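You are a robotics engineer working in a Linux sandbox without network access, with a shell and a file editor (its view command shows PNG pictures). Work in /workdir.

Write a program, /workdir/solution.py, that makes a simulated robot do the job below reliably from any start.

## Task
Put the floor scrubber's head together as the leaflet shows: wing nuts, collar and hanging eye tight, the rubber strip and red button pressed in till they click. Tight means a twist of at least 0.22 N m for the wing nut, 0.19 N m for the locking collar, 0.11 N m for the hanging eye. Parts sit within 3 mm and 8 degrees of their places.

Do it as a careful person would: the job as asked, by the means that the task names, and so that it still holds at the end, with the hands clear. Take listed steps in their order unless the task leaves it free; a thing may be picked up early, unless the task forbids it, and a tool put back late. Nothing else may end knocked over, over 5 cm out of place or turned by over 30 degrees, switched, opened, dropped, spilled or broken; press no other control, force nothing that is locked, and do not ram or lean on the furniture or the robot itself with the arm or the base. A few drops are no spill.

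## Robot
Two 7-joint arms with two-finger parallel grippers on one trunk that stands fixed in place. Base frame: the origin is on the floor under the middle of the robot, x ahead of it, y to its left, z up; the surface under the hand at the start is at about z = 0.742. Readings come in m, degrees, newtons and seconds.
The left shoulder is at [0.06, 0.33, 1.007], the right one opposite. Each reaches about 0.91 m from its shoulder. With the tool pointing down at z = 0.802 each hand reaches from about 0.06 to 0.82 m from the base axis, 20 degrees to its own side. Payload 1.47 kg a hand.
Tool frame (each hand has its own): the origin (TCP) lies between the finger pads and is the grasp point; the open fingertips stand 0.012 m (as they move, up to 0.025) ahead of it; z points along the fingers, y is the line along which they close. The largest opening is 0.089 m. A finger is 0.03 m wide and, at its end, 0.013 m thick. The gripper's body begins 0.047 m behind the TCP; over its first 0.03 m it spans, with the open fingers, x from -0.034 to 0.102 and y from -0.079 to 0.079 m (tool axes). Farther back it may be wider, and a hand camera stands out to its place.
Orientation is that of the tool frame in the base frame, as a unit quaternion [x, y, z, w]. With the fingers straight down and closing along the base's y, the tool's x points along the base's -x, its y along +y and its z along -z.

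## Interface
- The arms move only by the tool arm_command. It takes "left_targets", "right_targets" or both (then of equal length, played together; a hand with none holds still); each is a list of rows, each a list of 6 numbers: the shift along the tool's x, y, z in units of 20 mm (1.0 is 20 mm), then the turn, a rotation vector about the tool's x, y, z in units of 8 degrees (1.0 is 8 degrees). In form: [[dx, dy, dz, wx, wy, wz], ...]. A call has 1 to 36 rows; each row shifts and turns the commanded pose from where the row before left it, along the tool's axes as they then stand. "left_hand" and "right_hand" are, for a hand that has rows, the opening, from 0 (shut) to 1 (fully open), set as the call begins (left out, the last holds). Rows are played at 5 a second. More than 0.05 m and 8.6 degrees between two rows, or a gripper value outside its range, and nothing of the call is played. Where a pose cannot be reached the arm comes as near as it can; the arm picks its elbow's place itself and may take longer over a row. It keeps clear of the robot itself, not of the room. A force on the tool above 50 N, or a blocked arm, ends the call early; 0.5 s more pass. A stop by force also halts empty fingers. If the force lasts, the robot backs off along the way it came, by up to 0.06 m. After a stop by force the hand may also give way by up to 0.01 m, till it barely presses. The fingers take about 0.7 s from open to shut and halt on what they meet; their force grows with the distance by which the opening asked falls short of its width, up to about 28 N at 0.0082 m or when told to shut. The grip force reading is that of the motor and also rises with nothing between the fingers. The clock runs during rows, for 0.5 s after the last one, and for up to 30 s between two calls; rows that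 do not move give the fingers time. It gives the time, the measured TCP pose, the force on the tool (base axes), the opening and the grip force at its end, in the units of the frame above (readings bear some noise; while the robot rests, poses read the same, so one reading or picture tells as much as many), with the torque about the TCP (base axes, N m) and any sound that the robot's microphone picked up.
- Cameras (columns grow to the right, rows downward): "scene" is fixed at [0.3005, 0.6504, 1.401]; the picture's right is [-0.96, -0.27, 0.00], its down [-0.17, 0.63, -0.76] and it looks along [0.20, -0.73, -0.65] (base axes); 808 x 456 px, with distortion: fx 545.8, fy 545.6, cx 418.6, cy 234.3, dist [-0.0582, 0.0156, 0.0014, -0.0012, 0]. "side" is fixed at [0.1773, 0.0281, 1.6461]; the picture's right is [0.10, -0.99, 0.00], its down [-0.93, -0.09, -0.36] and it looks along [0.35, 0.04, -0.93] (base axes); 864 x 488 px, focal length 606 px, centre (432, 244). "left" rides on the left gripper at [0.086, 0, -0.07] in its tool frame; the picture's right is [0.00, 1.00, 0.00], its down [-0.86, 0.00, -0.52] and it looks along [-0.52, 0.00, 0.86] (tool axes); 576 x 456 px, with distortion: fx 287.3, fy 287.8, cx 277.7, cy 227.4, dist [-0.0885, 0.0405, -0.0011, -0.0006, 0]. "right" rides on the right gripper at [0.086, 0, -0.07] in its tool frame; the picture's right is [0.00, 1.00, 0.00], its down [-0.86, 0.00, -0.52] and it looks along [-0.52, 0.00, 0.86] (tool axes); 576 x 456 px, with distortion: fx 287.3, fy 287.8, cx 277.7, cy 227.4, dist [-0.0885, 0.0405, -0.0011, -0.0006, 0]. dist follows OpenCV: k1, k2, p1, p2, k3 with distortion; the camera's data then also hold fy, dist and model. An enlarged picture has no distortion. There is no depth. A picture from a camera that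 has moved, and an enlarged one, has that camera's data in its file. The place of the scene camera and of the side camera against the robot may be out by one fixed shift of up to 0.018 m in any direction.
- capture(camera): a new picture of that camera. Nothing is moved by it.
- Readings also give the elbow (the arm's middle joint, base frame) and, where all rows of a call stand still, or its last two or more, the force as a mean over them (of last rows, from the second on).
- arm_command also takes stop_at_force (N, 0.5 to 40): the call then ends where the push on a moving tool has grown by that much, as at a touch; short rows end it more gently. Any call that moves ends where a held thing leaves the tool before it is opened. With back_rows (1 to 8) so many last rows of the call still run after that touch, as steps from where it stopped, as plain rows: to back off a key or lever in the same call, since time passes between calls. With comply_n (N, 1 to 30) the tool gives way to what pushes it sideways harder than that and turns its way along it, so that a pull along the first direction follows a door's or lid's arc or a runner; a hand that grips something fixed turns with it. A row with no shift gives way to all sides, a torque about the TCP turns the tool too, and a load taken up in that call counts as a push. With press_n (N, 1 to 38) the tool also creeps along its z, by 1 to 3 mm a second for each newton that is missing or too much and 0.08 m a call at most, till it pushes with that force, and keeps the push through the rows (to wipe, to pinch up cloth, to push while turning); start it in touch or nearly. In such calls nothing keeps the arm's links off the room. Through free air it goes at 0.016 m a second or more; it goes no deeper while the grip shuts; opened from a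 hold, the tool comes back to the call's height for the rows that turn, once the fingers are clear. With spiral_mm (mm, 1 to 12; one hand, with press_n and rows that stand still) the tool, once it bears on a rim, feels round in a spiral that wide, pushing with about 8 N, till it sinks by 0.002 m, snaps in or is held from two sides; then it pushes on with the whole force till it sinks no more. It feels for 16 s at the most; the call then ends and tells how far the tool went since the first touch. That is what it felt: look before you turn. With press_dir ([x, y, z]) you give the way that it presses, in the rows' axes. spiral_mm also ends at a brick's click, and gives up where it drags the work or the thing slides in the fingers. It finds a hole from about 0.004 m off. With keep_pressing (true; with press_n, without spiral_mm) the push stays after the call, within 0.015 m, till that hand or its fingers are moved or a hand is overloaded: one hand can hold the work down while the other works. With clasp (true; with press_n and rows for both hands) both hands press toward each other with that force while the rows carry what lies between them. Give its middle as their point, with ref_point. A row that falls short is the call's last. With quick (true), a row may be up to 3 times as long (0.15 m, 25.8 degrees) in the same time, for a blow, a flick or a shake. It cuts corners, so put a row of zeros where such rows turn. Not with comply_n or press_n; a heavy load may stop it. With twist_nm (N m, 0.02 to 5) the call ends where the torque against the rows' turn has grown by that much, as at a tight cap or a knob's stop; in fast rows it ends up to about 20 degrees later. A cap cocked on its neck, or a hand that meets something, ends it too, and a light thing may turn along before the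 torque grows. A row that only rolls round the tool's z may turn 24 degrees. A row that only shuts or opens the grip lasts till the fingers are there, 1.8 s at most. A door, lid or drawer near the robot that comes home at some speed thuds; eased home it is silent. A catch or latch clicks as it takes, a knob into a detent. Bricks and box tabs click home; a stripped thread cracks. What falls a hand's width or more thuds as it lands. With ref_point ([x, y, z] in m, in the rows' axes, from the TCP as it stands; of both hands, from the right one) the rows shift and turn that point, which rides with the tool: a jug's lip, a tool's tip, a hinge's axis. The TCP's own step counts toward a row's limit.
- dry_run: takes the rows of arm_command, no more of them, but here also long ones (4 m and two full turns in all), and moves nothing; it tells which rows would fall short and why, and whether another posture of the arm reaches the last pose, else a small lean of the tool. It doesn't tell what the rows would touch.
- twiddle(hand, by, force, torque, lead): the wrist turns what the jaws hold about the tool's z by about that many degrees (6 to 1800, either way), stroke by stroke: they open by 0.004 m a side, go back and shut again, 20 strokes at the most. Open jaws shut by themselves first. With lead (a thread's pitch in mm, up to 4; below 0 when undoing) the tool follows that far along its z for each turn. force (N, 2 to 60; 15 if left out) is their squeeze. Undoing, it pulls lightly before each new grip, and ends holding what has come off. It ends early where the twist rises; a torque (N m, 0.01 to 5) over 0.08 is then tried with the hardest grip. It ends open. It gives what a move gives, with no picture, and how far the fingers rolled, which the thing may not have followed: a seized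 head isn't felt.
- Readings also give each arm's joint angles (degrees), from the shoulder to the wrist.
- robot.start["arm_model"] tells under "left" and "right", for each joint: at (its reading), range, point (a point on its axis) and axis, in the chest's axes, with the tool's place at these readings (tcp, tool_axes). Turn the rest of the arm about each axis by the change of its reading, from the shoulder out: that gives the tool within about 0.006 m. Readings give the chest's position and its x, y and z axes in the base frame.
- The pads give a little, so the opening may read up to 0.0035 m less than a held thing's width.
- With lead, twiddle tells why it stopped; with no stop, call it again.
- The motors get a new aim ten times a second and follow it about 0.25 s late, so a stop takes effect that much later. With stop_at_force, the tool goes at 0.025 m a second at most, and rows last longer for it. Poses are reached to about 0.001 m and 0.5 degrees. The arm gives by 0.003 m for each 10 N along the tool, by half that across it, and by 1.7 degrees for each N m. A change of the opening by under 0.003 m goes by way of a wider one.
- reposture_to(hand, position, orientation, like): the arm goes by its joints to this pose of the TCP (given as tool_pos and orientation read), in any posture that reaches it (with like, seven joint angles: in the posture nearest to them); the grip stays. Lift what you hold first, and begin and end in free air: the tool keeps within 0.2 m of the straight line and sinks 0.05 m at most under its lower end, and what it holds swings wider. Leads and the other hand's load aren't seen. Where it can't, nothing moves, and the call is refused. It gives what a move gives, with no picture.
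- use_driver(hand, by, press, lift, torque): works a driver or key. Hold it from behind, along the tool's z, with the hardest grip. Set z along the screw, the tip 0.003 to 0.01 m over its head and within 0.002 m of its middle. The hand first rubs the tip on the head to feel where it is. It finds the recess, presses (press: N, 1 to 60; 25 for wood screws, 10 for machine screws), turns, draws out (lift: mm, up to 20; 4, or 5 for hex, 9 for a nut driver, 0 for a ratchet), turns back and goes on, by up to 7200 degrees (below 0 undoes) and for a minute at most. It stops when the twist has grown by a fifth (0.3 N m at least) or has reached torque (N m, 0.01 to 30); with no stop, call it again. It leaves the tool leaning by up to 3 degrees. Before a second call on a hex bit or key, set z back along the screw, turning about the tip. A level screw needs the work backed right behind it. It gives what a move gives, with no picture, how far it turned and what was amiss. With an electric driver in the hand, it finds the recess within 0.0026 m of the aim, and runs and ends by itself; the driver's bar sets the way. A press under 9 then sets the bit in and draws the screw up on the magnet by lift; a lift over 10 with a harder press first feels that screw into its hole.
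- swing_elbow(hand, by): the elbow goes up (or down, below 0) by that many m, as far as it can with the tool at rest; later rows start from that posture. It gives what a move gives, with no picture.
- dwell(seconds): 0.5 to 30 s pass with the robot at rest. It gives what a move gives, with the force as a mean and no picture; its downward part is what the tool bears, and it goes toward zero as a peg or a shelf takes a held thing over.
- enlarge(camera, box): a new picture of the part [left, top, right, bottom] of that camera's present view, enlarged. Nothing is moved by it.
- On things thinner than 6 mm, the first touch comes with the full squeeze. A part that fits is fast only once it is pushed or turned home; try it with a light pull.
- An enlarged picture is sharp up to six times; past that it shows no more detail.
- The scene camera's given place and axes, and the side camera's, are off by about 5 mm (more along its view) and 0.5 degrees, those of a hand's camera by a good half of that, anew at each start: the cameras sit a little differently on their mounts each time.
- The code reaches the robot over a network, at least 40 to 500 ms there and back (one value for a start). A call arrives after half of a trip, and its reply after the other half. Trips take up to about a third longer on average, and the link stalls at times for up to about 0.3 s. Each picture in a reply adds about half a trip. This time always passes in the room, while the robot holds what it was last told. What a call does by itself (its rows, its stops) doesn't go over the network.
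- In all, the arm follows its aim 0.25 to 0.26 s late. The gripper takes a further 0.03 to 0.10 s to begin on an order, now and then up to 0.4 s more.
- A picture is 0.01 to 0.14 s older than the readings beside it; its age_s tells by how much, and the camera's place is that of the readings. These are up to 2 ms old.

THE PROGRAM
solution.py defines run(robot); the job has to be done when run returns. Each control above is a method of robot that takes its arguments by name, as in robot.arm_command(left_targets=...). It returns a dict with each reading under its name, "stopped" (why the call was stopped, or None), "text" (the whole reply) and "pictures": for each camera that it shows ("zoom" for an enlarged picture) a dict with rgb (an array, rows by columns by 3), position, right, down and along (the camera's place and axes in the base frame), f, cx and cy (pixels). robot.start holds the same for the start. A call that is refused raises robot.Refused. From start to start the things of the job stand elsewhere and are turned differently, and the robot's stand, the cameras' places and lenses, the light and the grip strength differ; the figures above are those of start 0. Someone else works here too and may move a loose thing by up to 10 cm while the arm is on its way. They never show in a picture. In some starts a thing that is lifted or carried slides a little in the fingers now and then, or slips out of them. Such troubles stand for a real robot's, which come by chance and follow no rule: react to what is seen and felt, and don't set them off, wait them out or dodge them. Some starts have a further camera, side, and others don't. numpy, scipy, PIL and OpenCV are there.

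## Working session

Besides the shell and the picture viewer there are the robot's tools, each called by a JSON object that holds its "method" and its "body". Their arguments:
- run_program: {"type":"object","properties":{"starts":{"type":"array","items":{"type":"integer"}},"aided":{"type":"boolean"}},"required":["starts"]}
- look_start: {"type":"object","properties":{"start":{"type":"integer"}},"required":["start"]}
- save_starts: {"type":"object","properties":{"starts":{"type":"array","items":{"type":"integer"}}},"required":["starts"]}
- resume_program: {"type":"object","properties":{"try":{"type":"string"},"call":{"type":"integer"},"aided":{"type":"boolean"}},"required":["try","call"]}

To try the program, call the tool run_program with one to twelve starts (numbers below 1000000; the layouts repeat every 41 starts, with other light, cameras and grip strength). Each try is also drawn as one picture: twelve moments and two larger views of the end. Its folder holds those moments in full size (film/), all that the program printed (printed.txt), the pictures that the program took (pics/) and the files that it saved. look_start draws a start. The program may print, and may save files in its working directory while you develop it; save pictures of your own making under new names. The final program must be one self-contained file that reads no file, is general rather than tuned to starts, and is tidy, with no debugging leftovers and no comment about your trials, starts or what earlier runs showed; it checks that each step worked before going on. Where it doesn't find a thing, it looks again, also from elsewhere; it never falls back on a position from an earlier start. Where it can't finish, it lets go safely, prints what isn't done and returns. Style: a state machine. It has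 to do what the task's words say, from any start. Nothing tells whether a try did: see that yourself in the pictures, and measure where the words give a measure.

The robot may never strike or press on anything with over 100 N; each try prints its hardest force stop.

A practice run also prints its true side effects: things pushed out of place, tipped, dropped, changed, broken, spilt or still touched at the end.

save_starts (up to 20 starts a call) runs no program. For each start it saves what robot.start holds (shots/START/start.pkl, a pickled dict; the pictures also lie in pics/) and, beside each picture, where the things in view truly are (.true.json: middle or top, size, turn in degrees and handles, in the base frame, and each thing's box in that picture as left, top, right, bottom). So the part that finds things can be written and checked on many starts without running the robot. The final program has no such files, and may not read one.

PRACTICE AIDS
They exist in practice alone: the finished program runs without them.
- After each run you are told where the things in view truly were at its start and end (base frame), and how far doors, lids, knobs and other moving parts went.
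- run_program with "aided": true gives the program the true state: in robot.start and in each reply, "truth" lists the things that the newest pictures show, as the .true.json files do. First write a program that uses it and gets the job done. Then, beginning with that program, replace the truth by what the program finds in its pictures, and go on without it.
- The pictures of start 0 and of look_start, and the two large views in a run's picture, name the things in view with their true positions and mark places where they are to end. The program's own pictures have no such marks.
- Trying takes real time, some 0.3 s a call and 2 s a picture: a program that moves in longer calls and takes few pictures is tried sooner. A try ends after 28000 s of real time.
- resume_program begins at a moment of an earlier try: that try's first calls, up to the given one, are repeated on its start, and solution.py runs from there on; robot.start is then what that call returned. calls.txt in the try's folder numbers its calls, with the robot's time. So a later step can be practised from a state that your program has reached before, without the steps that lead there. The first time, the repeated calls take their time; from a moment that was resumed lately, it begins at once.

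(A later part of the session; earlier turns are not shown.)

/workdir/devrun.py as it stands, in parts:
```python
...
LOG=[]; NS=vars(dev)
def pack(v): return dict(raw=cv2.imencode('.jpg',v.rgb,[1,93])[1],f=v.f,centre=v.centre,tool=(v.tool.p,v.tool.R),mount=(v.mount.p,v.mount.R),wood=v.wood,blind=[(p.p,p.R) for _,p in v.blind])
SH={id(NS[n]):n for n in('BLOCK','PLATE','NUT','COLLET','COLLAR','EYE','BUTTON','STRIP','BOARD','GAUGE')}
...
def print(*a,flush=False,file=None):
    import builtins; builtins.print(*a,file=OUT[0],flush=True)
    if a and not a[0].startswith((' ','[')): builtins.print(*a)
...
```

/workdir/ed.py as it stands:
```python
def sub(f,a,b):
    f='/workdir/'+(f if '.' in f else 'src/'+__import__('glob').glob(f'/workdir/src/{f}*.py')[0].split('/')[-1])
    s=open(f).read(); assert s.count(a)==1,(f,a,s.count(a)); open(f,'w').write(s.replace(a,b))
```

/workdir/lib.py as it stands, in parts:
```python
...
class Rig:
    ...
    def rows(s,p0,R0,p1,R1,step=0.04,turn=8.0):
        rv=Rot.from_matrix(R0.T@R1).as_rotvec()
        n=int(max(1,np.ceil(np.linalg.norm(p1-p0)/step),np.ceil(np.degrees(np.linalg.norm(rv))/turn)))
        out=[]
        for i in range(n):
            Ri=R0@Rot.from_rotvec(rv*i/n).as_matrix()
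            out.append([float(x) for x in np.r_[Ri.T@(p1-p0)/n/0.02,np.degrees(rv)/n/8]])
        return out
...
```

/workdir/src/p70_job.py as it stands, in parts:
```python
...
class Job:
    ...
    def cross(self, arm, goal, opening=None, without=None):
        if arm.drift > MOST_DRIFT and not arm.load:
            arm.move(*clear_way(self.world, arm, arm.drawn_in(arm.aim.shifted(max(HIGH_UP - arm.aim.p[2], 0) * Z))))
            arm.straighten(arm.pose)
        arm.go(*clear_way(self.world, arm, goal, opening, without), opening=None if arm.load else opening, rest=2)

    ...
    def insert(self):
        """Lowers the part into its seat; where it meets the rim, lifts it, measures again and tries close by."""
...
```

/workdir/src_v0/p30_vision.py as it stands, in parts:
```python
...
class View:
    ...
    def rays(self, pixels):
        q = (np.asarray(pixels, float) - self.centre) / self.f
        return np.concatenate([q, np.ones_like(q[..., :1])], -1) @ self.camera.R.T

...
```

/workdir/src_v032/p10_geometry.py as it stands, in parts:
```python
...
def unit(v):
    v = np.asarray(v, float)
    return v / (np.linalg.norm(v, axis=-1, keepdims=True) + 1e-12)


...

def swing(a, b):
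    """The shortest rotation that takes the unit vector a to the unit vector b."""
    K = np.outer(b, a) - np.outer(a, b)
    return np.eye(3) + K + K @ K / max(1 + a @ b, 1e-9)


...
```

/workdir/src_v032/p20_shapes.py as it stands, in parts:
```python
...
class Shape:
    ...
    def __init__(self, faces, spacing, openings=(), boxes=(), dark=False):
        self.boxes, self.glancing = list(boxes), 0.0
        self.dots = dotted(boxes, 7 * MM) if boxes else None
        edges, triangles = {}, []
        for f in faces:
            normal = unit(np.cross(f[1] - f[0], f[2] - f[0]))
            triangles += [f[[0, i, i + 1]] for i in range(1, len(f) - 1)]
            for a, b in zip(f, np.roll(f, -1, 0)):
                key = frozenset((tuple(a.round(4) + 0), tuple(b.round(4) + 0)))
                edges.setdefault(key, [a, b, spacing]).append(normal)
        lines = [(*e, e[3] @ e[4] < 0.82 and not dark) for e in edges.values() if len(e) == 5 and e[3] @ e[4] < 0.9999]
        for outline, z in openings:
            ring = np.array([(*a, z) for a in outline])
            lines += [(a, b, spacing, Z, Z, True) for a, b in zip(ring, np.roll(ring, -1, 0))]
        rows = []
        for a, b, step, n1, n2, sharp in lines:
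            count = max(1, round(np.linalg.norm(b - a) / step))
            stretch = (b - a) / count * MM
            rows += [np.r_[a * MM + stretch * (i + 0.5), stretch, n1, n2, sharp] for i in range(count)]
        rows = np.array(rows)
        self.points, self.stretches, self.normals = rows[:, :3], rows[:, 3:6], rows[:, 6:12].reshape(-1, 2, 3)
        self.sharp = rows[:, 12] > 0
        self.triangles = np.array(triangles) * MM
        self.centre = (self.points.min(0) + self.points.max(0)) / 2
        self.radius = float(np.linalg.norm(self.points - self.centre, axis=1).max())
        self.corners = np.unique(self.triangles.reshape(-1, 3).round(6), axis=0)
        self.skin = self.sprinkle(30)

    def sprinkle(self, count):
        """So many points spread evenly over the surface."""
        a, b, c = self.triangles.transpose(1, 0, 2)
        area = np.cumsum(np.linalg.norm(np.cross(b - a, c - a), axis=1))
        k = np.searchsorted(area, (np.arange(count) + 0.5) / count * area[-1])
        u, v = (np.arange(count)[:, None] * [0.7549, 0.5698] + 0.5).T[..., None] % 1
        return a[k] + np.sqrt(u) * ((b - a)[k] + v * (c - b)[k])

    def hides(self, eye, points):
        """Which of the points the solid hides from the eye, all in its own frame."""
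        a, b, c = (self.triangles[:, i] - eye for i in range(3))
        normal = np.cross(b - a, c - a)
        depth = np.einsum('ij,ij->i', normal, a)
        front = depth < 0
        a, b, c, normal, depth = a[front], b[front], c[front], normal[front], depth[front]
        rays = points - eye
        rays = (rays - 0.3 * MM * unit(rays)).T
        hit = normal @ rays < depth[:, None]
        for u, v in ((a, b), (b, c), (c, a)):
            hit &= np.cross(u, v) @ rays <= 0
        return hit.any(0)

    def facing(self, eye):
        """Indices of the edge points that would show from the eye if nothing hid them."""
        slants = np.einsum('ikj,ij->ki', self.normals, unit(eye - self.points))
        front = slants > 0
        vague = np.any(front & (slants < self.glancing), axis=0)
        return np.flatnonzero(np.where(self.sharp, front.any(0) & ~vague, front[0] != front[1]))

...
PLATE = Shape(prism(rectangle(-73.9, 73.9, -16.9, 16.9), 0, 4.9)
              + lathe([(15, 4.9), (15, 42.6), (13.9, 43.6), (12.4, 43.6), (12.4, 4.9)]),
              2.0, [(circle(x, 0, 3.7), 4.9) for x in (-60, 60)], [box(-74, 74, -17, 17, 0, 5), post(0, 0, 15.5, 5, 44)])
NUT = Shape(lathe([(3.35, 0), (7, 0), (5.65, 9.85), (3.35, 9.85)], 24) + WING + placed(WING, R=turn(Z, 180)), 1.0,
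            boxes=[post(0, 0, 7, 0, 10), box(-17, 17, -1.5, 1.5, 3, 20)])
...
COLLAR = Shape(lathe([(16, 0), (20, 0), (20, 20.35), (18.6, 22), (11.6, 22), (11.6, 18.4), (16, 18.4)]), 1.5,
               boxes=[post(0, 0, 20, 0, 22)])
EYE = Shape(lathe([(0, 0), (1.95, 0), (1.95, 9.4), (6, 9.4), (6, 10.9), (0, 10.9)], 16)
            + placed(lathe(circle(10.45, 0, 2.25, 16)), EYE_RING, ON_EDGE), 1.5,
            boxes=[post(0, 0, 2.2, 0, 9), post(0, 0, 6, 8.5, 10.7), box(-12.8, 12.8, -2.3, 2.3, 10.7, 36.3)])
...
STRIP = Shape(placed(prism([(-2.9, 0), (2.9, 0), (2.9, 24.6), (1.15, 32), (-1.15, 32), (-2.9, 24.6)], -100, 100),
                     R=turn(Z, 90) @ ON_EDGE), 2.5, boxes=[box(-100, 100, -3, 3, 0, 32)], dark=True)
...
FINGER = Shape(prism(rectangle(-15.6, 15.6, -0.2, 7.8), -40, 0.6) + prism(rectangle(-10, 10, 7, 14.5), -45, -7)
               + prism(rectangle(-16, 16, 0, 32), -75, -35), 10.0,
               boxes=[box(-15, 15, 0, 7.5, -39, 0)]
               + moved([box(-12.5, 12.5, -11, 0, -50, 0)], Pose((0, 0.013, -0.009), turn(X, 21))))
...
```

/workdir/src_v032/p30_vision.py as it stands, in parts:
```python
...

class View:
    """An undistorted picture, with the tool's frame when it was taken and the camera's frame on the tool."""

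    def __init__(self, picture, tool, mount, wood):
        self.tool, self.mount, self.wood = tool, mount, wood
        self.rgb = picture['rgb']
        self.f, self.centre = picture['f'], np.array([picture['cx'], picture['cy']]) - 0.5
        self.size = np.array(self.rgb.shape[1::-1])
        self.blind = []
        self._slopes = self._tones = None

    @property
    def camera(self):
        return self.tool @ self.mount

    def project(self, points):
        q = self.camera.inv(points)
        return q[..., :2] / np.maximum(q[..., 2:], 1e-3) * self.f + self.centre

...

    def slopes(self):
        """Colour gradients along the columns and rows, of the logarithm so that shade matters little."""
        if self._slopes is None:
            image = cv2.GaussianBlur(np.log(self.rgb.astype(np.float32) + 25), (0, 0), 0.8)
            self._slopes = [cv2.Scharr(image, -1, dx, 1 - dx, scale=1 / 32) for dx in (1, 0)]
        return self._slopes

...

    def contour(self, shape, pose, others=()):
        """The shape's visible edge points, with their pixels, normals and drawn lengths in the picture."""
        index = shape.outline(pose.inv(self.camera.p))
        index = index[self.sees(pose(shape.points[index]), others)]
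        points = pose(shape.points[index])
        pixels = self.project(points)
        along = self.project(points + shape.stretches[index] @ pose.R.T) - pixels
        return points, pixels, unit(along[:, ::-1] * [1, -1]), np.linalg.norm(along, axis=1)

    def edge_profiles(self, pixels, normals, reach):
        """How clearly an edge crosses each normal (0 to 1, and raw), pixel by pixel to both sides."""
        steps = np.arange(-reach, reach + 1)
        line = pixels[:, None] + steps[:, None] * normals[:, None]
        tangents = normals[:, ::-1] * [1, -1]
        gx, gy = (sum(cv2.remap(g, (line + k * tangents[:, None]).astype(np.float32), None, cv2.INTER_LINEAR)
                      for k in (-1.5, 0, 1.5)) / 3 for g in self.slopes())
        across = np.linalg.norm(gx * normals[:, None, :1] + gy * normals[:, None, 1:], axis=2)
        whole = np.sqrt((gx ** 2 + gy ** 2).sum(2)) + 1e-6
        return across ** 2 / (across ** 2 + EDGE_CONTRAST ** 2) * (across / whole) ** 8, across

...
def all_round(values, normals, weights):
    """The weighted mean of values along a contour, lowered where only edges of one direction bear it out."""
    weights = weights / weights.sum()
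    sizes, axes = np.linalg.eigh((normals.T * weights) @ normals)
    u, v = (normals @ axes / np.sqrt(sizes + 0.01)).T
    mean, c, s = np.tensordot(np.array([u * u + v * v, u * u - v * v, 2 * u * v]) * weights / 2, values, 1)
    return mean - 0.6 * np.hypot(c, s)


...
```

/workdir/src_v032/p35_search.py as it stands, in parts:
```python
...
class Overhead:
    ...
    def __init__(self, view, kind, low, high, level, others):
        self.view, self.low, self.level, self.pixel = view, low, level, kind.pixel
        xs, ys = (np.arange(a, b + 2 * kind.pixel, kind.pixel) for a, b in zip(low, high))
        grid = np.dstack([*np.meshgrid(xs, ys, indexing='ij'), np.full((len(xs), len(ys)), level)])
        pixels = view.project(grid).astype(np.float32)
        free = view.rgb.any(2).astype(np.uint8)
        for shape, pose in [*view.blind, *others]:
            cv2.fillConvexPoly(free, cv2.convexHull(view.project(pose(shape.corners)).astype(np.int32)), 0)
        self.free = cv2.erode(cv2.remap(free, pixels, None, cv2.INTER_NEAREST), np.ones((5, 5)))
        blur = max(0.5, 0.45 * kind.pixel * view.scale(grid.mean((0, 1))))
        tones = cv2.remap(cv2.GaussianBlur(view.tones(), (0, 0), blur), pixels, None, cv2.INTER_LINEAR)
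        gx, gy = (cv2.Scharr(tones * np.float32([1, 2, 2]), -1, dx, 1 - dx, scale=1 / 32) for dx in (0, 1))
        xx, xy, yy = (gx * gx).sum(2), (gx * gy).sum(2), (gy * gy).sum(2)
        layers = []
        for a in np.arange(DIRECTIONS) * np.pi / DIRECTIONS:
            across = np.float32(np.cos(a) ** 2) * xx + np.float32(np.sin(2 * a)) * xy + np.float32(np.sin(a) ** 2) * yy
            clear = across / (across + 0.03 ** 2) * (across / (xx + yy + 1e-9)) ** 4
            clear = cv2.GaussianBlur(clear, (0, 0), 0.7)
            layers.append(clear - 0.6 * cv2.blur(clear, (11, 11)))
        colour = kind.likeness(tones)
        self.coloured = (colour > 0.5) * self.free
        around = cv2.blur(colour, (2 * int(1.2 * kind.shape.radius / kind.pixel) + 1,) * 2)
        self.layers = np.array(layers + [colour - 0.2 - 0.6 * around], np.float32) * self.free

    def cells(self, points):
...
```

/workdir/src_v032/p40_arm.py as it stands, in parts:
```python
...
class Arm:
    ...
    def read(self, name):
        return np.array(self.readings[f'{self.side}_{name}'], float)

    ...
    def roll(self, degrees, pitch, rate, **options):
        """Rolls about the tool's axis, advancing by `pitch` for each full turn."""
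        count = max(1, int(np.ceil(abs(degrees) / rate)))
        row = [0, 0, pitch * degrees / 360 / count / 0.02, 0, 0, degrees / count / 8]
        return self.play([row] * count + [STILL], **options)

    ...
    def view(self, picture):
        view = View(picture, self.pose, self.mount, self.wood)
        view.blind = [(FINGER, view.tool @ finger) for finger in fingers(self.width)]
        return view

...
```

```bash
cd /workdir && grep -n "tones\b\|tones(\|_tones\|\.adjust\|\.wood\|\.mount = " src/*.py | cut -c1-170; python - <<'E'
from ed import sub
sub('p30','''class View:
    """An undistorted picture''','''FIXED_POINT = 4096


def logarithm(rgb, floor):
    """The logarithm of a picture, in which shade matters little; in fixed point, to save memory."""
    return cv2.LUT(rgb, np.int16(np.round(FIXED_POINT * np.log(np.arange(256) + floor))))


def sample(image, pixels):
    """A fixed-point image's values at a grid of pixels."""
    return cv2.remap(image, np.float32(pixels), None, cv2.INTER_LINEAR) / np.float32(FIXED_POINT)


class View:
    """An undistorted picture''')
sub('p30','''        self.tool, self.mount, self.wood = tool, mount, wood
        self.rgb = picture['rgb']
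''','''        self.tool, self.rgb = tool, np.ascontiguousarray(picture['rgb'])
''')
sub('p30','''        self.blind = []
        self._slopes = self._tones = None
''','''        self.blind = []
        self.adjust(mount, wood)

    def adjust(self, mount, wood):
        """Takes the camera's frame, and the redness and yellowness of the wooden board; finds the board's brightness."""
        self.mount, self.wood = mount, np.float32([0, *wood])
        some = self.tones(logarithm(self.rgb[::8, ::8], 8) / FIXED_POINT)
        self.wood[0] = np.average(some[..., 0], weights=np.exp(-(some[..., 1:] ** 2).sum(2) / 0.003) + 1e-4)
''')
s=open('src/p30_vision.py').read()
a=s.index('    def slopes(self):'); b=s.index('    def contour(self')
s=s[:a]+'''    @functools.cached_property
    def slopes(self):
        """Colour gradients along the columns and the rows."""
        image = cv2.GaussianBlur(logarithm(self.rgb, 25), (0, 0), 0.8)
        return [cv2.Scharr(image, -1, dx, 1 - dx, scale=1 / 32) for dx in (1, 0)]

    def tones(self, logarithms):
        """Brightness, redness and yellowness, against those of the wooden board."""
        r, g, b = np.moveaxis(logarithms, -1, 0)
        return np.stack([(r + g + b) / 3, r - g, g - b], axis=-1) - self.wood

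    def tones_at(self, points):
        pixels = np.float32(self.project(points))[None]
        return self.tones(logarithm(cv2.remap(self.rgb, pixels, None, cv2.INTER_LINEAR), 8)[0] / FIXED_POINT)

'''+s[b:]
open('src/p30_vision.py','w').write(s)
sub('p30','''        gx, gy = (sum(cv2.remap(g, (line + k * tangents[:, None]).astype(np.float32), None, cv2.INTER_LINEAR)
                      for k in (-1.5, 0, 1.5)) / 3 for g in self.slopes())
''','''        lines = np.concatenate([line + k * tangents[:, None] for k in (-1.5, 0, 1.5)])
        gx, gy = (sample(slope, lines).reshape(3, *line.shape[:2], 3).mean(0) for slope in self.slopes)
''')
sub('p30','''np.tensordot(np.array([u * u + v * v, u * u - v * v, 2 * u * v]) * weights / 2, values, 1)''','''np.tensordot(np.float32([u * u + v * v, u * u - v * v, 2 * u * v] * weights / 2), values, 1)''')
sub('p35','''        tones = cv2.remap(cv2.GaussianBlur(view.tones(), (0, 0), blur), pixels, None, cv2.INTER_LINEAR)
''','''        tones = view.tones(sample(cv2.GaussianBlur(logarithm(view.rgb, 8), (0, 0), blur), pixels))
''')
sub('p35','''        layers = []
        for a in np.arange(DIRECTIONS) * np.pi / DIRECTIONS:
''','''        self.layers = np.empty((DIRECTIONS + 1, *self.free.shape), np.float32)
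        for k, a in enumerate(np.arange(DIRECTIONS) * np.pi / DIRECTIONS):
''')
sub('p35','''            layers.append(clear - 0.6 * cv2.blur(clear, (11, 11)))
''','''            self.layers[k] = (clear - 0.6 * cv2.blur(clear, (11, 11))) * self.free
''')
sub('p35','''        self.layers = np.array(layers + [colour - 0.2 - 0.6 * around], np.float32) * self.free
''','''        self.layers[-1] = (colour - 0.2 - 0.6 * around) * self.free
''')
s=open('src/p20_shapes.py').read()
a=s.index('        a, b, c = (self.triangles[:, i] - eye'); b=s.index('    def facing(self')
s=s[:a]+'''        rays, middle = points - eye, self.centre - eye
        ways = unit(rays)
        if not np.any((ways @ middle) ** 2 > middle @ middle - (self.radius + 2 * MM) ** 2):
            return np.zeros(len(points), bool)
        depth = self.planes[:, 3] - self.planes[:, :3] @ eye
        front = depth < 0
        hit = self.planes[front, :3] @ (rays - 0.3 * MM * ways).T < depth[front, None]
        for moments, sides in zip(self.moments, self.sides):
            hit &= (moments[front] + sides[front] @ crossing(eye)) @ rays.T <= 0
        return hit.any(0)

'''+s[b:]
s=s.replace('''        self.triangles = np.array(triangles) * MM
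''','''        self.triangles = np.array(triangles) * MM
        here = self.triangles.transpose(1, 0, 2)
        self.sides, self.moments = np.roll(here, -1, 0) - here, np.cross(here, np.roll(here, -1, 0))
        normals = np.cross(self.sides[0], self.sides[1])
        self.planes = np.c_[normals, np.einsum('ij,ij->i', normals, here[0])]
''')
s=s.replace("area = np.cumsum(np.linalg.norm(np.cross(b - a, c - a), axis=1))","area = np.cumsum(np.linalg.norm(self.planes[:, :3], axis=1))")
open('src/p20_shapes.py','w').write(s)
sub('p10','''def swing(a, b):''','''def crossing(v):
    """The matrix that, put after a row of vectors, gives their cross products with v."""
    return np.array([[0, -v[2], v[1]], [v[2], 0, -v[0]], [-v[1], v[0], 0]])


def swing(a, b):''')
E
cat > /tmp/t24.py <<'E'
import sys,glob; sys.path.insert(0,'/workdir')
import numpy as np
old={}
for f in sorted(glob.glob('/workdir/src_v032/p[12]*.py')): exec(open(f).read(),old)
from dev import *
import dev
r=np.random.default_rng(0); a=r.normal(size=(4,3)); v=r.normal(size=3); print(np.abs(a@crossing(v)-np.cross(a,v)).max())
for n in 'BLOCK PLATE NUT EYE FINGER STRIP COLLAR'.split():
    d=t=0
    for k in range(200):
        eye=unit(r.normal(size=3))*r.uniform(.03,.4); P=r.normal(size=(50,3))*r.choice([.005,.02,.1])+r.normal(size=3)*.03
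        A,B=old[n].hides(eye,P),getattr(dev,n).hides(eye,P); d+=(A!=B).sum(); t+=A.sum()
    print(n,d,t,np.abs(old[n].skin-getattr(dev,n).skin).max())
E
python /tmp/t24.py
```

```text
src/p30_vision.py:9:        self.tool, self.mount, self.wood = tool, mount, wood
src/p30_vision.py:14:        self._slopes = self._tones = None
src/p30_vision.py:46:    def tones(self):
src/p30_vision.py:48:        if self._tones is None:
src/p30_vision.py:50:            tones = np.dstack([(r + g + b) / 3, r - g - self.wood[0], g - b - self.wood[1]]).astype(np.float32)
src/p30_vision.py:51:            some = tones[::8, ::8]
src/p30_vision.py:52:            tones[..., 0] -= np.average(some[..., 0], weights=np.exp(-(some[..., 1:] ** 2).sum(2) / 0.003) + 1e-4)
src/p30_vision.py:53:            self._tones = tones
src/p30_vision.py:54:        return self._tones
src/p30_vision.py:57:        self.mount, self.wood, self._tones = mount, wood, None
src/p30_vision.py:61:        return cv2.remap(self.tones(), pixels[None], None, cv2.INTER_LINEAR, borderMode=cv2.BORDER_REPLICATE)[0]
src/p30_vision.py:182:            view.mount = mount
src/p30_vision.py:199:            view.mount = mount
src/p35_search.py:22:    def likeness(self, tones):
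src/p35_search.py:23:        return np.exp(-0.5 * (((tones - self.tone) / self.spread) ** 2).sum(-1))
src/p35_search.py:51:        tones = cv2.remap(cv2.GaussianBlur(view.tones(), (0, 0), blur), pixels, None, cv2.INTER_LINEAR)
src/p35_search.py:52:        gx, gy = (cv2.Scharr(tones * np.float32([1, 2, 2]), -1, dx, 1 - dx, scale=1 / 32) for dx in (0, 1))
src/p35_search.py:60:        colour = kind.likeness(tones)
src/p35_search.py:120:    tones = np.concatenate([view.tones_at(skin)[view.sees(skin, others)] for view in views])
src/p35_search.py:121:    return kind.likeness(tones).mean() if len(tones) else 0.0
src/p40_arm.py:52:        self.mount = self.pose.inv @ Pose(self.lens['position'], Rotation.from_matrix(axes).as_matrix())
src/p40_arm.py:53:        self.wood = np.array([0.14, 0.19])
src/p40_arm.py:254:        view = View(picture, self.pose, self.mount, self.wood)
src/p70_job.py:188:            world.block, arm.mount = block, mount
src/p70_job.py:190:                view.mount = mount
src/p70_job.py:195:            tones = np.concatenate([view.tones_at(top)[view.sees(top, block)] for view in scans])
src/p70_job.py:196:            arm.wood = arm.wood + np.median(tones, axis=0)[1:]
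src/p70_job.py:198:                view.adjust(arm.mount, arm.wood)
2.220446049250313e-16
BLOCK 0 3195 0.0
PLATE 0 1864 0.0
NUT 0 248 0.0
EYE 0 161 0.0
FINGER 0 1169 0.0
STRIP 0 1238 0.0
COLLAR 0 1104 0.0
```

```bash
cd /workdir && sed -i 's/wood=v.wood,/wood=v.wood[1:],/' devrun.py && python replay.py 034_start20 16 | cut -c1-150
```

```text
peak 97 now 97 cpu 2
survey peak 198 now 198 cpu 44
calibrate peak 236 now 236 cpu 70
[array([1117,  885]), array([1676,  885]), array([1676,  885]), array([1676,  885])]
sort peak 291 now 249 cpu 211
socket plate [586.94 248.98 744.08] yaw 83.3 tilt 0.0
wing nut [656.52 289.15 744.32] yaw 155.0 tilt 0.0
wing nut [661.11 -64.08 743.67] yaw 161.9 tilt 0.0
collet [614.6   93.62 744.66] yaw 2.3 tilt 0.0
locking collar [600.48  34.74 744.44] yaw 1.7 tilt 0.0
hanging eye [590.79 -87.43 742.94] yaw 17.9 tilt 0.0
red button [560.77 -40.69 744.42] yaw -1.1 tilt 0.0
rubber strip [755.78 191.56 744.  ] yaw 90.4 tilt 0.0
         10638151 function calls (10635231 primitive calls) in 107.477 seconds

   Ordered by: cumulative time
   List reduced from 271 to 16 due to restriction <16>

   ncalls  tottime  percall  cumtime  percall filename:lineno(function)
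        1    0.000    0.000  107.477  107.477 /workdir/src/p70_job.py:202(sort)
        1    0.004    0.004  107.477  107.477 /workdir/src/p55_sight.py:113(sort_out)
        7    0.014    0.002  107.387   15.341 /workdir/src/p55_sight.py:87(candidates)
        7    0.374    0.053   61.570    8.796 /workdir/src/p35_search.py:87(search)
     6738    0.199    0.000   55.657    0.008 {built-in method builtins.sum}
    28027    0.303    0.000   55.443    0.002 /workdir/src/p35_search.py:106(<genexpr>)
    21560   13.156    0.001   54.895    0.003 /workdir/src/p35_search.py:70(scores)
       84    0.007    0.000   42.885    0.511 /workdir/src/p55_sight.py:44(settle)
      262    0.865    0.003   41.533    0.159 /workdir/src/p30_vision.py:132(fit)
     7824    0.257    0.000   36.251    0.005 /workdir/src/p30_vision.py:114(measure_edges)
     8484    0.917    0.000   23.587    0.003 /workdir/src/p30_vision.py:72(contour)
    22220    4.335    0.000   16.275    0.001 /workdir/src/p30_vision.py:155(all_round)
     8484    1.713    0.000   14.500    0.002 /workdir/src/p30_vision.py:92(edge_offsets)
    36846    9.160    0.000   12.367    0.000 /workdir/src/p20_shapes.py:108(hides)
     8484    3.710    0.000   12.304    0.001 /workdir/src/p30_vision.py:81(edge_profiles)
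    30044    3.446    0.000   11.613    0.000 /workdir/src/p20_shapes.py:121(facing)
```

{"method": "run_program", "body": {"starts": [20,22,24,25,28,68,70,45,48,67], "aided": true}}

```text
start 20: the program ran to its end; ended at 1801 s after 750 calls; force stops 0; side effects: none; picture: runs/035_start20/film.png
truly, at the start (base frame, m): scrubber block middle [0.696, 0.118, 0.78], turned -89.0 degrees; socket plate middle [0.59, 0.25, 0.766], turned -95.0 degrees; collet middle [0.616, 0.093, 0.755], turned -87.0 degrees; wing nut middle [0.658, 0.289, 0.754], turned -25.0 degrees; wing nut middle [0.663, -0.064, 0.754], turned -18.0 degrees; locking collar middle [0.602, 0.035, 0.755], turned -98.0 degrees; rubber strip middle [0.76, 0.19, 0.76], turned -90.0 degrees; colour button middle [0.563, -0.041, 0.753], turned 114.0 degrees; hanging eye middle [0.593, -0.087, 0.763], turned -163.0 degrees; new washer middle [0.625, 0.43, 0.757], turned -90.0 degrees; rail post middle [0.515, -0.188, 0.827], turned -90.0 degrees; short peg middle [0.36, -0.188, 0.782], turned -90.0 degrees; cross handle middle [0.662, 0.565, 0.888], turned -90.0 degrees; short peg middle [0.425, -0.188, 0.782], turned -90.0 degrees; chrome shroud middle [0.662, 0.565, 0.855], turned -90.0 degrees; rail post middle [0.515, -0.248, 0.827], turned -90.0 degrees
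truly, at the end (base frame, m): scrubber block middle [0.692, 0.116, 0.78], turned -91.0 degrees; socket plate middle [0.686, 0.116, 0.818], turned 89.0 degrees; collet middle [0.686, 0.116, 0.838], turned -33.0 degrees; wing nut middle [0.686, 0.176, 0.811], turned -40.0 degrees; wing nut middle [0.684, 0.056, 0.811], turned -118.0 degrees; locking collar middle [0.686, 0.116, 0.842], turned -118.0 degrees; rubber strip middle [0.713, 0.115, 0.802], turned 89.0 degrees; colour button middle [0.683, -0.002, 0.797], turned 158.0 degrees; hanging eye middle [0.687, 0.234, 0.805], turned -175.0 degrees; cross handle middle [0.662, 0.565, 0.888], turned -90.0 degrees; chrome shroud middle [0.662, 0.565, 0.855], turned -90.0 degrees; brass headgear middle [0.662, 0.565, 0.863], turned -90.0 degrees; cloth rail middle [0.58, -0.45, 0.759], turned -90.0 degrees; tap stand middle [0.66, 0.565, 0.793], turned -90.0 degrees; new washer middle [0.625, 0.43, 0.757], turned -90.0 degrees; drainer frame middle [0.425, -0.45, 0.76], turned -90.0 degrees
rubber strip, carry: the left hand has no clear way
rubber strip, carry: the left hand has no clear way
The scrubber head is put together.

start 22: the program ran to its end; ended at 1581 s after 735 calls; force stops 0; side effects: none; picture: runs/035_start22/film.png
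truly, at the start (base frame, m): scrubber block middle [0.639, 0.017, 0.78], turned -90.0 degrees; socket plate middle [0.544, 0.217, 0.766], turned -76.0 degrees; collet middle [0.628, 0.302, 0.755], turned 18.0 degrees; wing nut middle [0.622, 0.184, 0.754], turned -35.0 degrees; wing nut middle [0.704, -0.218, 0.754], turned -138.0 degrees; locking collar middle [0.56, -0.026, 0.755], turned -84.0 degrees; rubber strip middle [0.71, 0.09, 0.76], turned -90.0 degrees; colour button middle [0.702, -0.106, 0.753], turned -83.0 degrees; hanging eye middle [0.617, -0.167, 0.763], turned 104.0 degrees; rail post middle [0.465, -0.288, 0.827], turned -90.0 degrees; new washer middle [0.575, 0.33, 0.757], turned -90.0 degrees; short peg middle [0.375, -0.288, 0.782], turned -90.0 degrees; short peg middle [0.31, -0.288, 0.782], turned -90.0 degrees; rail post middle [0.465, -0.348, 0.827], turned -90.0 degrees; cross handle middle [0.612, 0.465, 0.888], turned -90.0 degrees; short peg middle [0.375, -0.345, 0.782], turned -90.0 degrees
truly, at the end (base frame, m): scrubber block middle [0.637, 0.018, 0.78], turned -91.0 degrees; socket plate middle [0.63, 0.018, 0.818], turned -91.0 degrees; collet middle [0.63, 0.018, 0.838], turned -77.0 degrees; wing nut middle [0.631, 0.078, 0.811], turned -129.0 degrees; wing nut middle [0.629, -0.042, 0.811], turned -86.0 degrees; locking collar middle [0.63, 0.018, 0.842], turned -147.0 degrees; rubber strip middle [0.658, 0.018, 0.802], turned 89.0 degrees; colour button middle [0.628, -0.1, 0.797], turned 56.0 degrees; hanging eye middle [0.633, 0.136, 0.805], turned 139.0 degrees; cross handle middle [0.612, 0.465, 0.888], turned -90.0 degrees; chrome shroud middle [0.612, 0.465, 0.855], turned -90.0 degrees; brass headgear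 middle [0.612, 0.465, 0.863], turned -90.0 degrees; tap stand middle [0.61, 0.465, 0.793], turned -90.0 degrees; plate drainer leaflet middle [0.739, -0.55, 0.873], turned -90.0 degrees; cloth rail middle [0.53, -0.55, 0.759], turned -90.0 degrees; rail post middle [0.465, -0.348, 0.827], turned -90.0 degrees
collet, pick: the part turned between the fingers
The scrubber head is put together.

start 24: the program ran to its end; ended at 1637 s after 707 calls; force stops 0; side effects: none; picture: runs/035_start24/film.png
truly, at the start (base frame, m): scrubber block middle [0.626, 0.056, 0.78], turned -83.0 degrees; socket plate middle [0.538, 0.266, 0.766], turned -98.0 degrees; collet middle [0.538, -0.121, 0.755], turned -44.0 degrees; wing nut middle [0.62, 0.239, 0.754], turned 132.0 degrees; wing nut middle [0.69, -0.133, 0.754], turned 33.0 degrees; locking collar middle [0.605, -0.122, 0.755], turned 104.0 degrees; rubber strip middle [0.71, 0.14, 0.76], turned -90.0 degrees; colour button middle [0.702, -0.016, 0.753], turned -71.0 degrees; hanging eye middle [0.546, 0.008, 0.763], turned 105.0 degrees; rail post middle [0.465, -0.238, 0.827], turned -90.0 degrees; rail post middle [0.465, -0.298, 0.827], turned -90.0 degrees; short peg middle [0.375, -0.238, 0.782], turned -90.0 degrees; short peg middle [0.375, -0.295, 0.782], turned -90.0 degrees; short peg middle [0.31, -0.238, 0.782], turned -90.0 degrees; short peg middle [0.31, -0.295, 0.782], turned -90.0 degrees; drainer frame middle [0.375, -0.5, 0.76], turned -90.0 degrees
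truly, at the end (base frame, m): scrubber block middle [0.627, 0.053, 0.78], turned -84.0 degrees; socket plate middle [0.62, 0.053, 0.818], turned 97.0 degrees; collet middle [0.621, 0.053, 0.838], turned -104.0 degrees; wing nut middle [0.614, 0.112, 0.811], turned -39.0 degrees; wing nut middle [0.627, -0.007, 0.811], turned 100.0 degrees; locking collar middle [0.62, 0.053, 0.842], turned -142.0 degrees; rubber strip middle [0.648, 0.055, 0.802], turned 97.0 degrees; colour button middle [0.634, -0.065, 0.797], turned 8.0 degrees; hanging eye middle [0.607, 0.169, 0.805], turned 178.0 degrees; cross handle middle [0.612, 0.515, 0.888], turned -90.0 degrees; chrome shroud middle [0.612, 0.515, 0.855], turned -90.0 degrees; brass headgear middle [0.612, 0.515, 0.863], turned -90.0 degrees; tap stand middle [0.61, 0.515, 0.793], turned -90.0 degrees; plate drainer leaflet middle [0.739, -0.5, 0.873], turned -90.0 degrees; cloth rail middle [0.53, -0.5, 0.759], turned -90.0 degrees; new washer middle [0.575, 0.38, 0.757], turned -90.0 degrees
wing nut, pick: the part slipped out of the fingers
The scrubber head is put together.

start 25: the program ran to its end; ended at 1599 s after 683 calls; force stops 0; side effects: none; picture: runs/035_start25/film.png
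truly, at the start (base frame, m): scrubber block middle [0.643, 0.105, 0.78], turned -90.0 degrees; socket plate middle [0.552, 0.271, 0.766], turned 112.0 degrees; collet middle [0.704, 0.04, 0.755], turned -88.0 degrees; wing nut middle [0.682, 0.38, 0.754], turned -85.0 degrees; wing nut middle [0.551, 0.118, 0.754], turned -18.0 degrees; locking collar middle [0.562, 0.058, 0.755], turned -107.0 degrees; rubber strip middle [0.71, 0.19, 0.76], turned -90.0 degrees; colour button middle [0.567, -0.051, 0.753], turned 129.0 degrees; hanging eye middle [0.516, -0.039, 0.763], turned -119.0 degrees; rail post middle [0.465, -0.188, 0.827], turned -90.0 degrees; short peg middle [0.375, -0.188, 0.782], turned -90.0 degrees; rail post middle [0.465, -0.248, 0.827], turned -90.0 degrees; short peg middle [0.31, -0.188, 0.782], turned -90.0 degrees; short peg middle [0.375, -0.245, 0.782], turned -90.0 degrees; short peg middle [0.31, -0.245, 0.782], turned -90.0 degrees; new washer middle [0.575, 0.43, 0.757], turned -90.0 degrees
truly, at the end (base frame, m): scrubber block middle [0.643, 0.104, 0.78], turned -91.0 degrees; socket plate middle [0.636, 0.104, 0.818], turned 89.0 degrees; collet middle [0.637, 0.105, 0.838], turned 167.0 degrees; wing nut middle [0.637, 0.164, 0.811], turned 144.0 degrees; wing nut middle [0.635, 0.044, 0.811], turned 125.0 degrees; locking collar middle [0.636, 0.104, 0.842], turned -161.0 degrees; rubber strip middle [0.664, 0.103, 0.802], turned 89.0 degrees; colour button middle [0.634, -0.014, 0.797], turned 125.0 degrees; hanging eye middle [0.638, 0.222, 0.805], turned -175.0 degrees; cross handle middle [0.612, 0.565, 0.888], turned -90.0 degrees; chrome shroud middle [0.612, 0.565, 0.855], turned -90.0 degrees; tap stand middle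 [0.61, 0.565, 0.793], turned -90.0 degrees; plate drainer leaflet middle [0.739, -0.45, 0.873], turned -90.0 degrees; cloth rail middle [0.53, -0.45, 0.759], turned -90.0 degrees; new washer middle [0.575, 0.43, 0.757], turned -90.0 degrees; drainer frame middle [0.375, -0.45, 0.76], turned -90.0 degrees
socket plate, carry: the block is not where it was
The scrubber head is put together.

start 28: the program ran to its end; ended at 1324 s after 634 calls; force stops 0; side effects: none; picture: runs/035_start28/film.png
truly, at the start (base frame, m): scrubber block middle [0.605, 0.165, 0.78], turned -87.0 degrees; socket plate middle [0.515, 0.266, 0.766], turned -101.0 degrees; collet middle [0.516, 0.157, 0.755], turned -95.0 degrees; wing nut middle [0.508, 0.433, 0.754], turned -108.0 degrees; wing nut middle [0.627, -0.062, 0.754], turned 117.0 degrees; locking collar middle [0.532, 0.066, 0.755], turned -92.0 degrees; rubber strip middle [0.66, 0.24, 0.76], turned -90.0 degrees; colour button middle [0.491, -0.076, 0.749], turned 151.0 degrees; hanging eye middle [0.55, -0.027, 0.763], turned 29.0 degrees; rail post middle [0.415, -0.138, 0.827], turned -90.0 degrees; rail post middle [0.415, -0.198, 0.827], turned -90.0 degrees; short peg middle [0.325, -0.138, 0.782], turned -90.0 degrees; short peg middle [0.325, -0.195, 0.782], turned -90.0 degrees; short peg middle [0.26, -0.138, 0.782], turned -90.0 degrees; new washer middle [0.525, 0.48, 0.757], turned -90.0 degrees; short peg middle [0.26, -0.195, 0.782], turned -90.0 degrees
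truly, at the end (base frame, m): scrubber block middle [0.587, 0.172, 0.78], turned -89.0 degrees; socket plate middle [0.58, 0.171, 0.818], turned -89.0 degrees; collet middle [0.58, 0.171, 0.838], turned -161.0 degrees; wing nut middle [0.579, 0.232, 0.811], turned 50.0 degrees; wing nut middle [0.581, 0.112, 0.811], turned -44.0 degrees; locking collar middle [0.58, 0.171, 0.842], turned -130.0 degrees; rubber strip middle [0.608, 0.172, 0.802], turned 91.0 degrees; colour button middle [0.582, 0.054, 0.797], turned 161.0 degrees; hanging eye middle [0.578, 0.29, 0.805], turned 7.0 degrees; cross handle middle [0.562, 0.615, 0.888], turned -90.0 degrees; chrome shroud middle [0.562, 0.615, 0.855], turned -90.0 degrees; brass headgear middle [0.562, 0.615, 0.863], turned -90.0 degrees; plate drainer leaflet middle [0.689, -0.4, 0.873], turned -90.0 degrees; tap stand middle [0.56, 0.615, 0.793], turned -90.0 degrees; new washer middle [0.525, 0.48, 0.757], turned -90.0 degrees; cloth rail middle [0.48, -0.4, 0.759], turned -90.0 degrees
The scrubber head is put together.

start 68: the program ran to its end; ended at 1399 s after 683 calls; force stops 0; side effects: none; picture: runs/035_start68/film.png
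truly, at the start (base frame, m): scrubber block middle [0.593, -0.08, 0.78], turned -91.0 degrees; socket plate middle [0.556, 0.181, 0.766], turned 85.0 degrees; collet middle [0.5, -0.111, 0.755], turned 152.0 degrees; wing nut middle [0.65, 0.222, 0.754], turned 55.0 degrees; wing nut middle [0.611, -0.296, 0.75], turned 154.0 degrees; locking collar middle [0.47, -0.286, 0.755], turned -76.0 degrees; rubber strip middle [0.66, 0.04, 0.76], turned -90.0 degrees; colour button middle [0.528, 0.001, 0.753], turned -28.0 degrees; hanging eye middle [0.541, -0.254, 0.749], turned 176.0 degrees; rail post middle [0.415, -0.338, 0.827], turned -90.0 degrees; rail post middle [0.415, -0.398, 0.827], turned -90.0 degrees; short peg middle [0.325, -0.338, 0.782], turned -90.0 degrees; short peg middle [0.325, -0.395, 0.782], turned -90.0 degrees; short peg middle [0.26, -0.338, 0.782], turned -90.0 degrees; short peg middle [0.26, -0.395, 0.782], turned -90.0 degrees; cloth rail middle [0.48, -0.6, 0.759], turned -90.0 degrees
truly, at the end (base frame, m): scrubber block middle [0.597, -0.086, 0.78], turned -91.0 degrees; socket plate middle [0.59, -0.086, 0.818], turned 89.0 degrees; collet middle [0.59, -0.086, 0.838], turned 120.0 degrees; wing nut middle [0.59, -0.026, 0.811], turned -54.0 degrees; wing nut middle [0.589, -0.146, 0.811], turned 100.0 degrees; locking collar middle [0.59, -0.086, 0.842], turned 118.0 degrees; rubber strip middle [0.618, -0.086, 0.802], turned 89.0 degrees; colour button middle [0.588, -0.204, 0.797], turned 48.0 degrees; hanging eye middle [0.591, 0.032, 0.805], turned -3.0 degrees; cross handle middle [0.562, 0.415, 0.888], turned -90.0 degrees; chrome shroud middle [0.562, 0.415, 0.855], turned -90.0 degrees; brass headgear middle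 [0.562, 0.415, 0.863], turned -90.0 degrees; plate drainer leaflet middle [0.689, -0.6, 0.873], turned -90.0 degrees; tap stand middle [0.56, 0.415, 0.793], turned -90.0 degrees; rail post middle [0.415, -0.398, 0.827], turned -90.0 degrees; scrap dish middle [0.545, 0.57, 0.755], turned -90.0 degrees
The scrubber head is put together.

start 70: the program ran to its end; ended at 1861 s after 643 calls; force stops 0; side effects: scrub nut1 on the floor; picture: runs/035_start70/film.png
truly, at the start (base frame, m): scrubber block middle [0.643, 0.049, 0.78], turned -94.0 degrees; socket plate middle [0.56, 0.119, 0.766], turned -87.0 degrees; collet middle [0.687, 0.239, 0.755], turned 124.0 degrees; wing nut middle [0.55, 0.24, 0.751], turned 160.0 degrees; wing nut middle [0.549, -0.238, 0.746], turned 34.0 degrees; locking collar middle [0.543, -0.006, 0.755], turned 33.0 degrees; rubber strip middle [0.71, 0.09, 0.76], turned -90.0 degrees; colour button middle [0.59, -0.152, 0.753], turned 167.0 degrees; hanging eye middle [0.64, -0.139, 0.763], turned 36.0 degrees; rail post middle [0.465, -0.288, 0.827], turned -90.0 degrees; short peg middle [0.375, -0.288, 0.782], turned -90.0 degrees; rail post middle [0.465, -0.348, 0.827], turned -90.0 degrees; short peg middle [0.31, -0.288, 0.782], turned -90.0 degrees; short peg middle [0.375, -0.345, 0.782], turned -90.0 degrees; short peg middle [0.31, -0.345, 0.782], turned -90.0 degrees; new washer middle [0.575, 0.33, 0.757], turned -90.0 degrees
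truly, at the end (base frame, m): scrubber block middle [0.644, 0.049, 0.78], turned -95.0 degrees; socket plate middle [0.637, 0.05, 0.818], turned -95.0 degrees; collet middle [0.687, 0.239, 0.755], turned 124.0 degrees; wing nut middle [0.643, 0.11, 0.811], turned -44.0 degrees; wing nut middle [0.587, -0.149, 0.01], turned 7.0 degrees; locking collar middle [0.543, -0.006, 0.755], turned 33.0 degrees; rubber strip middle [0.71, 0.09, 0.76], turned -90.0 degrees; colour button middle [0.59, -0.152, 0.753], turned 167.0 degrees; hanging eye middle [0.64, -0.139, 0.763], turned 36.0 degrees; cross handle middle [0.612, 0.465, 0.888], turned -90.0 degrees; chrome shroud middle [0.612, 0.465, 0.855], turned -90.0 degrees; brass headgear middle [0.612, 0.465, 0.863], turned -90.0 degrees; tap stand middle [0.61, 0.465, 0.793], turned -90.0 degrees; plate drainer leaflet middle [0.739, -0.55, 0.873], turned -90.0 degrees; cloth rail middle [0.53, -0.55, 0.759], turned -90.0 degrees; rail post middle [0.465, -0.348, 0.827], turned -90.0 degrees
socket plate, calibrate: the views of the block do not agree
wing nut, pick: the fingers did not close on it as expected
wing nut, nudge: no hand can get at it as it lies
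wing nut, look: it is not where it was seen
wing nut, look: it is not where it was seen
wing nut, look: it is not where it was seen
wing nut, look: it is not where it was seen
wing nut, look: it is not where it was seen
wing nut, look: it is not where it was seen
wing nut, look: it is not where it was seen
wing nut, look: it is not where it was seen
Not done: wing nut, collet, locking collar, hanging eye, red button, rubber strip

start 45: the program ran to its end; ended at 1649 s after 858 calls; force stops 0; side effects: none; picture: runs/035_start45/film.png
truly, at the start (base frame, m): scrubber block middle [0.684, 0.034, 0.78], turned 86.0 degrees; socket plate middle [0.598, 0.098, 0.766], turned -91.0 degrees; collet middle [0.662, -0.174, 0.755], turned -177.0 degrees; wing nut middle [0.73, 0.288, 0.754], turned -46.0 degrees; wing nut middle [0.747, -0.107, 0.754], turned -88.0 degrees; locking collar middle [0.588, -0.034, 0.755], turned -36.0 degrees; rubber strip middle [0.76, 0.09, 0.76], turned -90.0 degrees; colour button middle [0.706, -0.151, 0.753], turned 51.0 degrees; hanging eye middle [0.588, -0.153, 0.763], turned 113.0 degrees; rail post middle [0.515, -0.288, 0.827], turned -90.0 degrees; rail post middle [0.515, -0.348, 0.827], turned -90.0 degrees; short peg middle [0.425, -0.288, 0.782], turned -90.0 degrees; short peg middle [0.425, -0.345, 0.782], turned -90.0 degrees; short peg middle [0.36, -0.288, 0.782], turned -90.0 degrees; short peg middle [0.36, -0.345, 0.782], turned -90.0 degrees; cloth rail middle [0.58, -0.55, 0.759], turned -90.0 degrees
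truly, at the end (base frame, m): scrubber block middle [0.665, 0.028, 0.78], turned 83.0 degrees; socket plate middle [0.672, 0.027, 0.818], turned -97.0 degrees; collet middle [0.672, 0.028, 0.838], turned -168.0 degrees; wing nut middle [0.68, 0.087, 0.811], turned -131.0 degrees; wing nut middle [0.664, -0.032, 0.811], turned -103.0 degrees; locking collar middle [0.672, 0.027, 0.842], turned -50.0 degrees; rubber strip middle [0.644, 0.031, 0.802], turned 83.0 degrees; colour button middle [0.688, 0.145, 0.797], turned 39.0 degrees; hanging eye middle [0.657, -0.089, 0.805], turned 88.0 degrees; cross handle middle [0.662, 0.465, 0.888], turned -90.0 degrees; chrome shroud middle [0.662, 0.465, 0.855], turned -90.0 degrees; rail post middle [0.501, -0.362, 0.833], turned -100.0 degrees; cloth rail middle [0.58, -0.55, 0.759], turned -90.0 degrees; tap stand middle [0.66, 0.465, 0.793], turned -90.0 degrees; drainer frame middle [0.425, -0.55, 0.76], turned -90.0 degrees; plate drainer leaflet middle [0.789, -0.55, 0.873], turned -90.0 degrees
locking collar, check: the block is not where it was
locking collar, screw: something is in the way beside the block
locking collar, screw: the block is not where it was
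locking collar, screw: the block is not where it was
The scrubber head is put together.

start 48: the program ran to its end; ended at 1699 s after 856 calls; force stops 0; side effects: none; picture: runs/035_start48/film.png
truly, at the start (base frame, m): scrubber block middle [0.601, 0.054, 0.78], turned -90.0 degrees; socket plate middle [0.512, 0.18, 0.766], turned -90.0 degrees; collet middle [0.563, -0.178, 0.753], turned 110.0 degrees; wing nut middle [0.56, 0.335, 0.754], turned 7.0 degrees; wing nut middle [0.533, -0.046, 0.754], turned 33.0 degrees; locking collar middle [0.62, 0.235, 0.755], turned 92.0 degrees; rubber strip middle [0.66, 0.14, 0.76], turned -90.0 degrees; colour button middle [0.518, -0.11, 0.752], turned 7.0 degrees; hanging eye middle [0.459, 0.117, 0.759], turned 35.0 degrees; rail post middle [0.415, -0.238, 0.827], turned -90.0 degrees; rail post middle [0.415, -0.298, 0.827], turned -90.0 degrees; short peg middle [0.325, -0.238, 0.782], turned -90.0 degrees; short peg middle [0.325, -0.295, 0.782], turned -90.0 degrees; short peg middle [0.26, -0.238, 0.782], turned -90.0 degrees; short peg middle [0.26, -0.295, 0.782], turned -90.0 degrees; cross handle middle [0.562, 0.515, 0.888], turned -90.0 degrees
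truly, at the end (base frame, m): scrubber block middle [0.598, 0.057, 0.78], turned -91.0 degrees; socket plate middle [0.591, 0.056, 0.818], turned -91.0 degrees; collet middle [0.592, 0.056, 0.838], turned -26.0 degrees; wing nut middle [0.593, 0.117, 0.811], turned -53.0 degrees; wing nut middle [0.59, -0.003, 0.811], turned 50.0 degrees; locking collar middle [0.591, 0.056, 0.842], turned 157.0 degrees; rubber strip middle [0.619, 0.056, 0.802], turned 89.0 degrees; colour button middle [0.588, -0.061, 0.797], turned 7.0 degrees; hanging eye middle [0.594, 0.175, 0.805], turned 4.0 degrees; cross handle middle [0.562, 0.515, 0.888], turned -90.0 degrees; chrome shroud middle [0.562, 0.515, 0.855], turned -90.0 degrees; plate drainer leaflet middle [0.689, -0.5, 0.873], turned -90.0 degrees; tap stand middle [0.56, 0.515, 0.793], turned -90.0 degrees; cloth rail middle [0.48, -0.5, 0.759], turned -90.0 degrees; spare tap leaflet middle [0.786, 0.515, 0.873], turned -90.0 degrees; new washer middle [0.525, 0.38, 0.757], turned -90.0 degrees
red button, pick: the fingers met something on the way down
red button, pick: the fingers met something on the way down
red button, insert: it does not go in
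rubber strip, check: it is not fully home
The scrubber head is put together.

start 67: the program ran to its end; ended at 1621 s after 742 calls; force stops 0; side effects: none; picture: runs/035_start67/film.png
truly, at the start (base frame, m): scrubber block middle [0.599, 0.09, 0.78], turned -85.0 degrees; socket plate middle [0.512, 0.186, 0.766], turned -86.0 degrees; collet middle [0.482, 0.069, 0.755], turned 120.0 degrees; wing nut middle [0.601, 0.258, 0.754], turned -29.0 degrees; wing nut middle [0.617, -0.105, 0.754], turned 119.0 degrees; locking collar middle [0.537, 0.309, 0.755], turned -179.0 degrees; rubber strip middle [0.66, 0.14, 0.76], turned -90.0 degrees; colour button middle [0.627, -0.151, 0.753], turned -52.0 degrees; hanging eye middle [0.491, -0.129, 0.763], turned 24.0 degrees; rail post middle [0.415, -0.238, 0.827], turned -90.0 degrees; rail post middle [0.415, -0.298, 0.827], turned -90.0 degrees; short peg middle [0.325, -0.238, 0.782], turned -90.0 degrees; short peg middle [0.325, -0.295, 0.782], turned -90.0 degrees; short peg middle [0.26, -0.238, 0.782], turned -90.0 degrees; new washer middle [0.525, 0.38, 0.757], turned -90.0 degrees; short peg middle [0.26, -0.295, 0.782], turned -90.0 degrees
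truly, at the end (base frame, m): scrubber block middle [0.601, 0.087, 0.78], turned -86.0 degrees; socket plate middle [0.594, 0.087, 0.818], turned -86.0 degrees; collet middle [0.595, 0.087, 0.838], turned 49.0 degrees; wing nut middle [0.59, 0.147, 0.811], turned -48.0 degrees; wing nut middle [0.598, 0.027, 0.811], turned 101.0 degrees; locking collar middle [0.594, 0.087, 0.842], turned -63.0 degrees; rubber strip middle [0.622, 0.089, 0.802], turned 94.0 degrees; colour button middle [0.602, -0.031, 0.797], turned -45.0 degrees; hanging eye middle [0.586, 0.205, 0.805], turned 7.0 degrees; cross handle middle [0.562, 0.515, 0.888], turned -90.0 degrees; chrome shroud middle [0.562, 0.515, 0.855], turned -90.0 degrees; brass headgear middle [0.562, 0.515, 0.863], turned -90.0 degrees; plate drainer leaflet middle [0.689, -0.5, 0.873], turned -90.0 degrees; tap stand middle [0.56, 0.515, 0.793], turned -90.0 degrees; cloth rail middle [0.48, -0.5, 0.759], turned -90.0 degrees; spare tap leaflet middle [0.786, 0.515, 0.873], turned -90.0 degrees
wing nut, look: it is not where it was seen
rubber strip, check: the block is not where it was
The scrubber head is put together.
```

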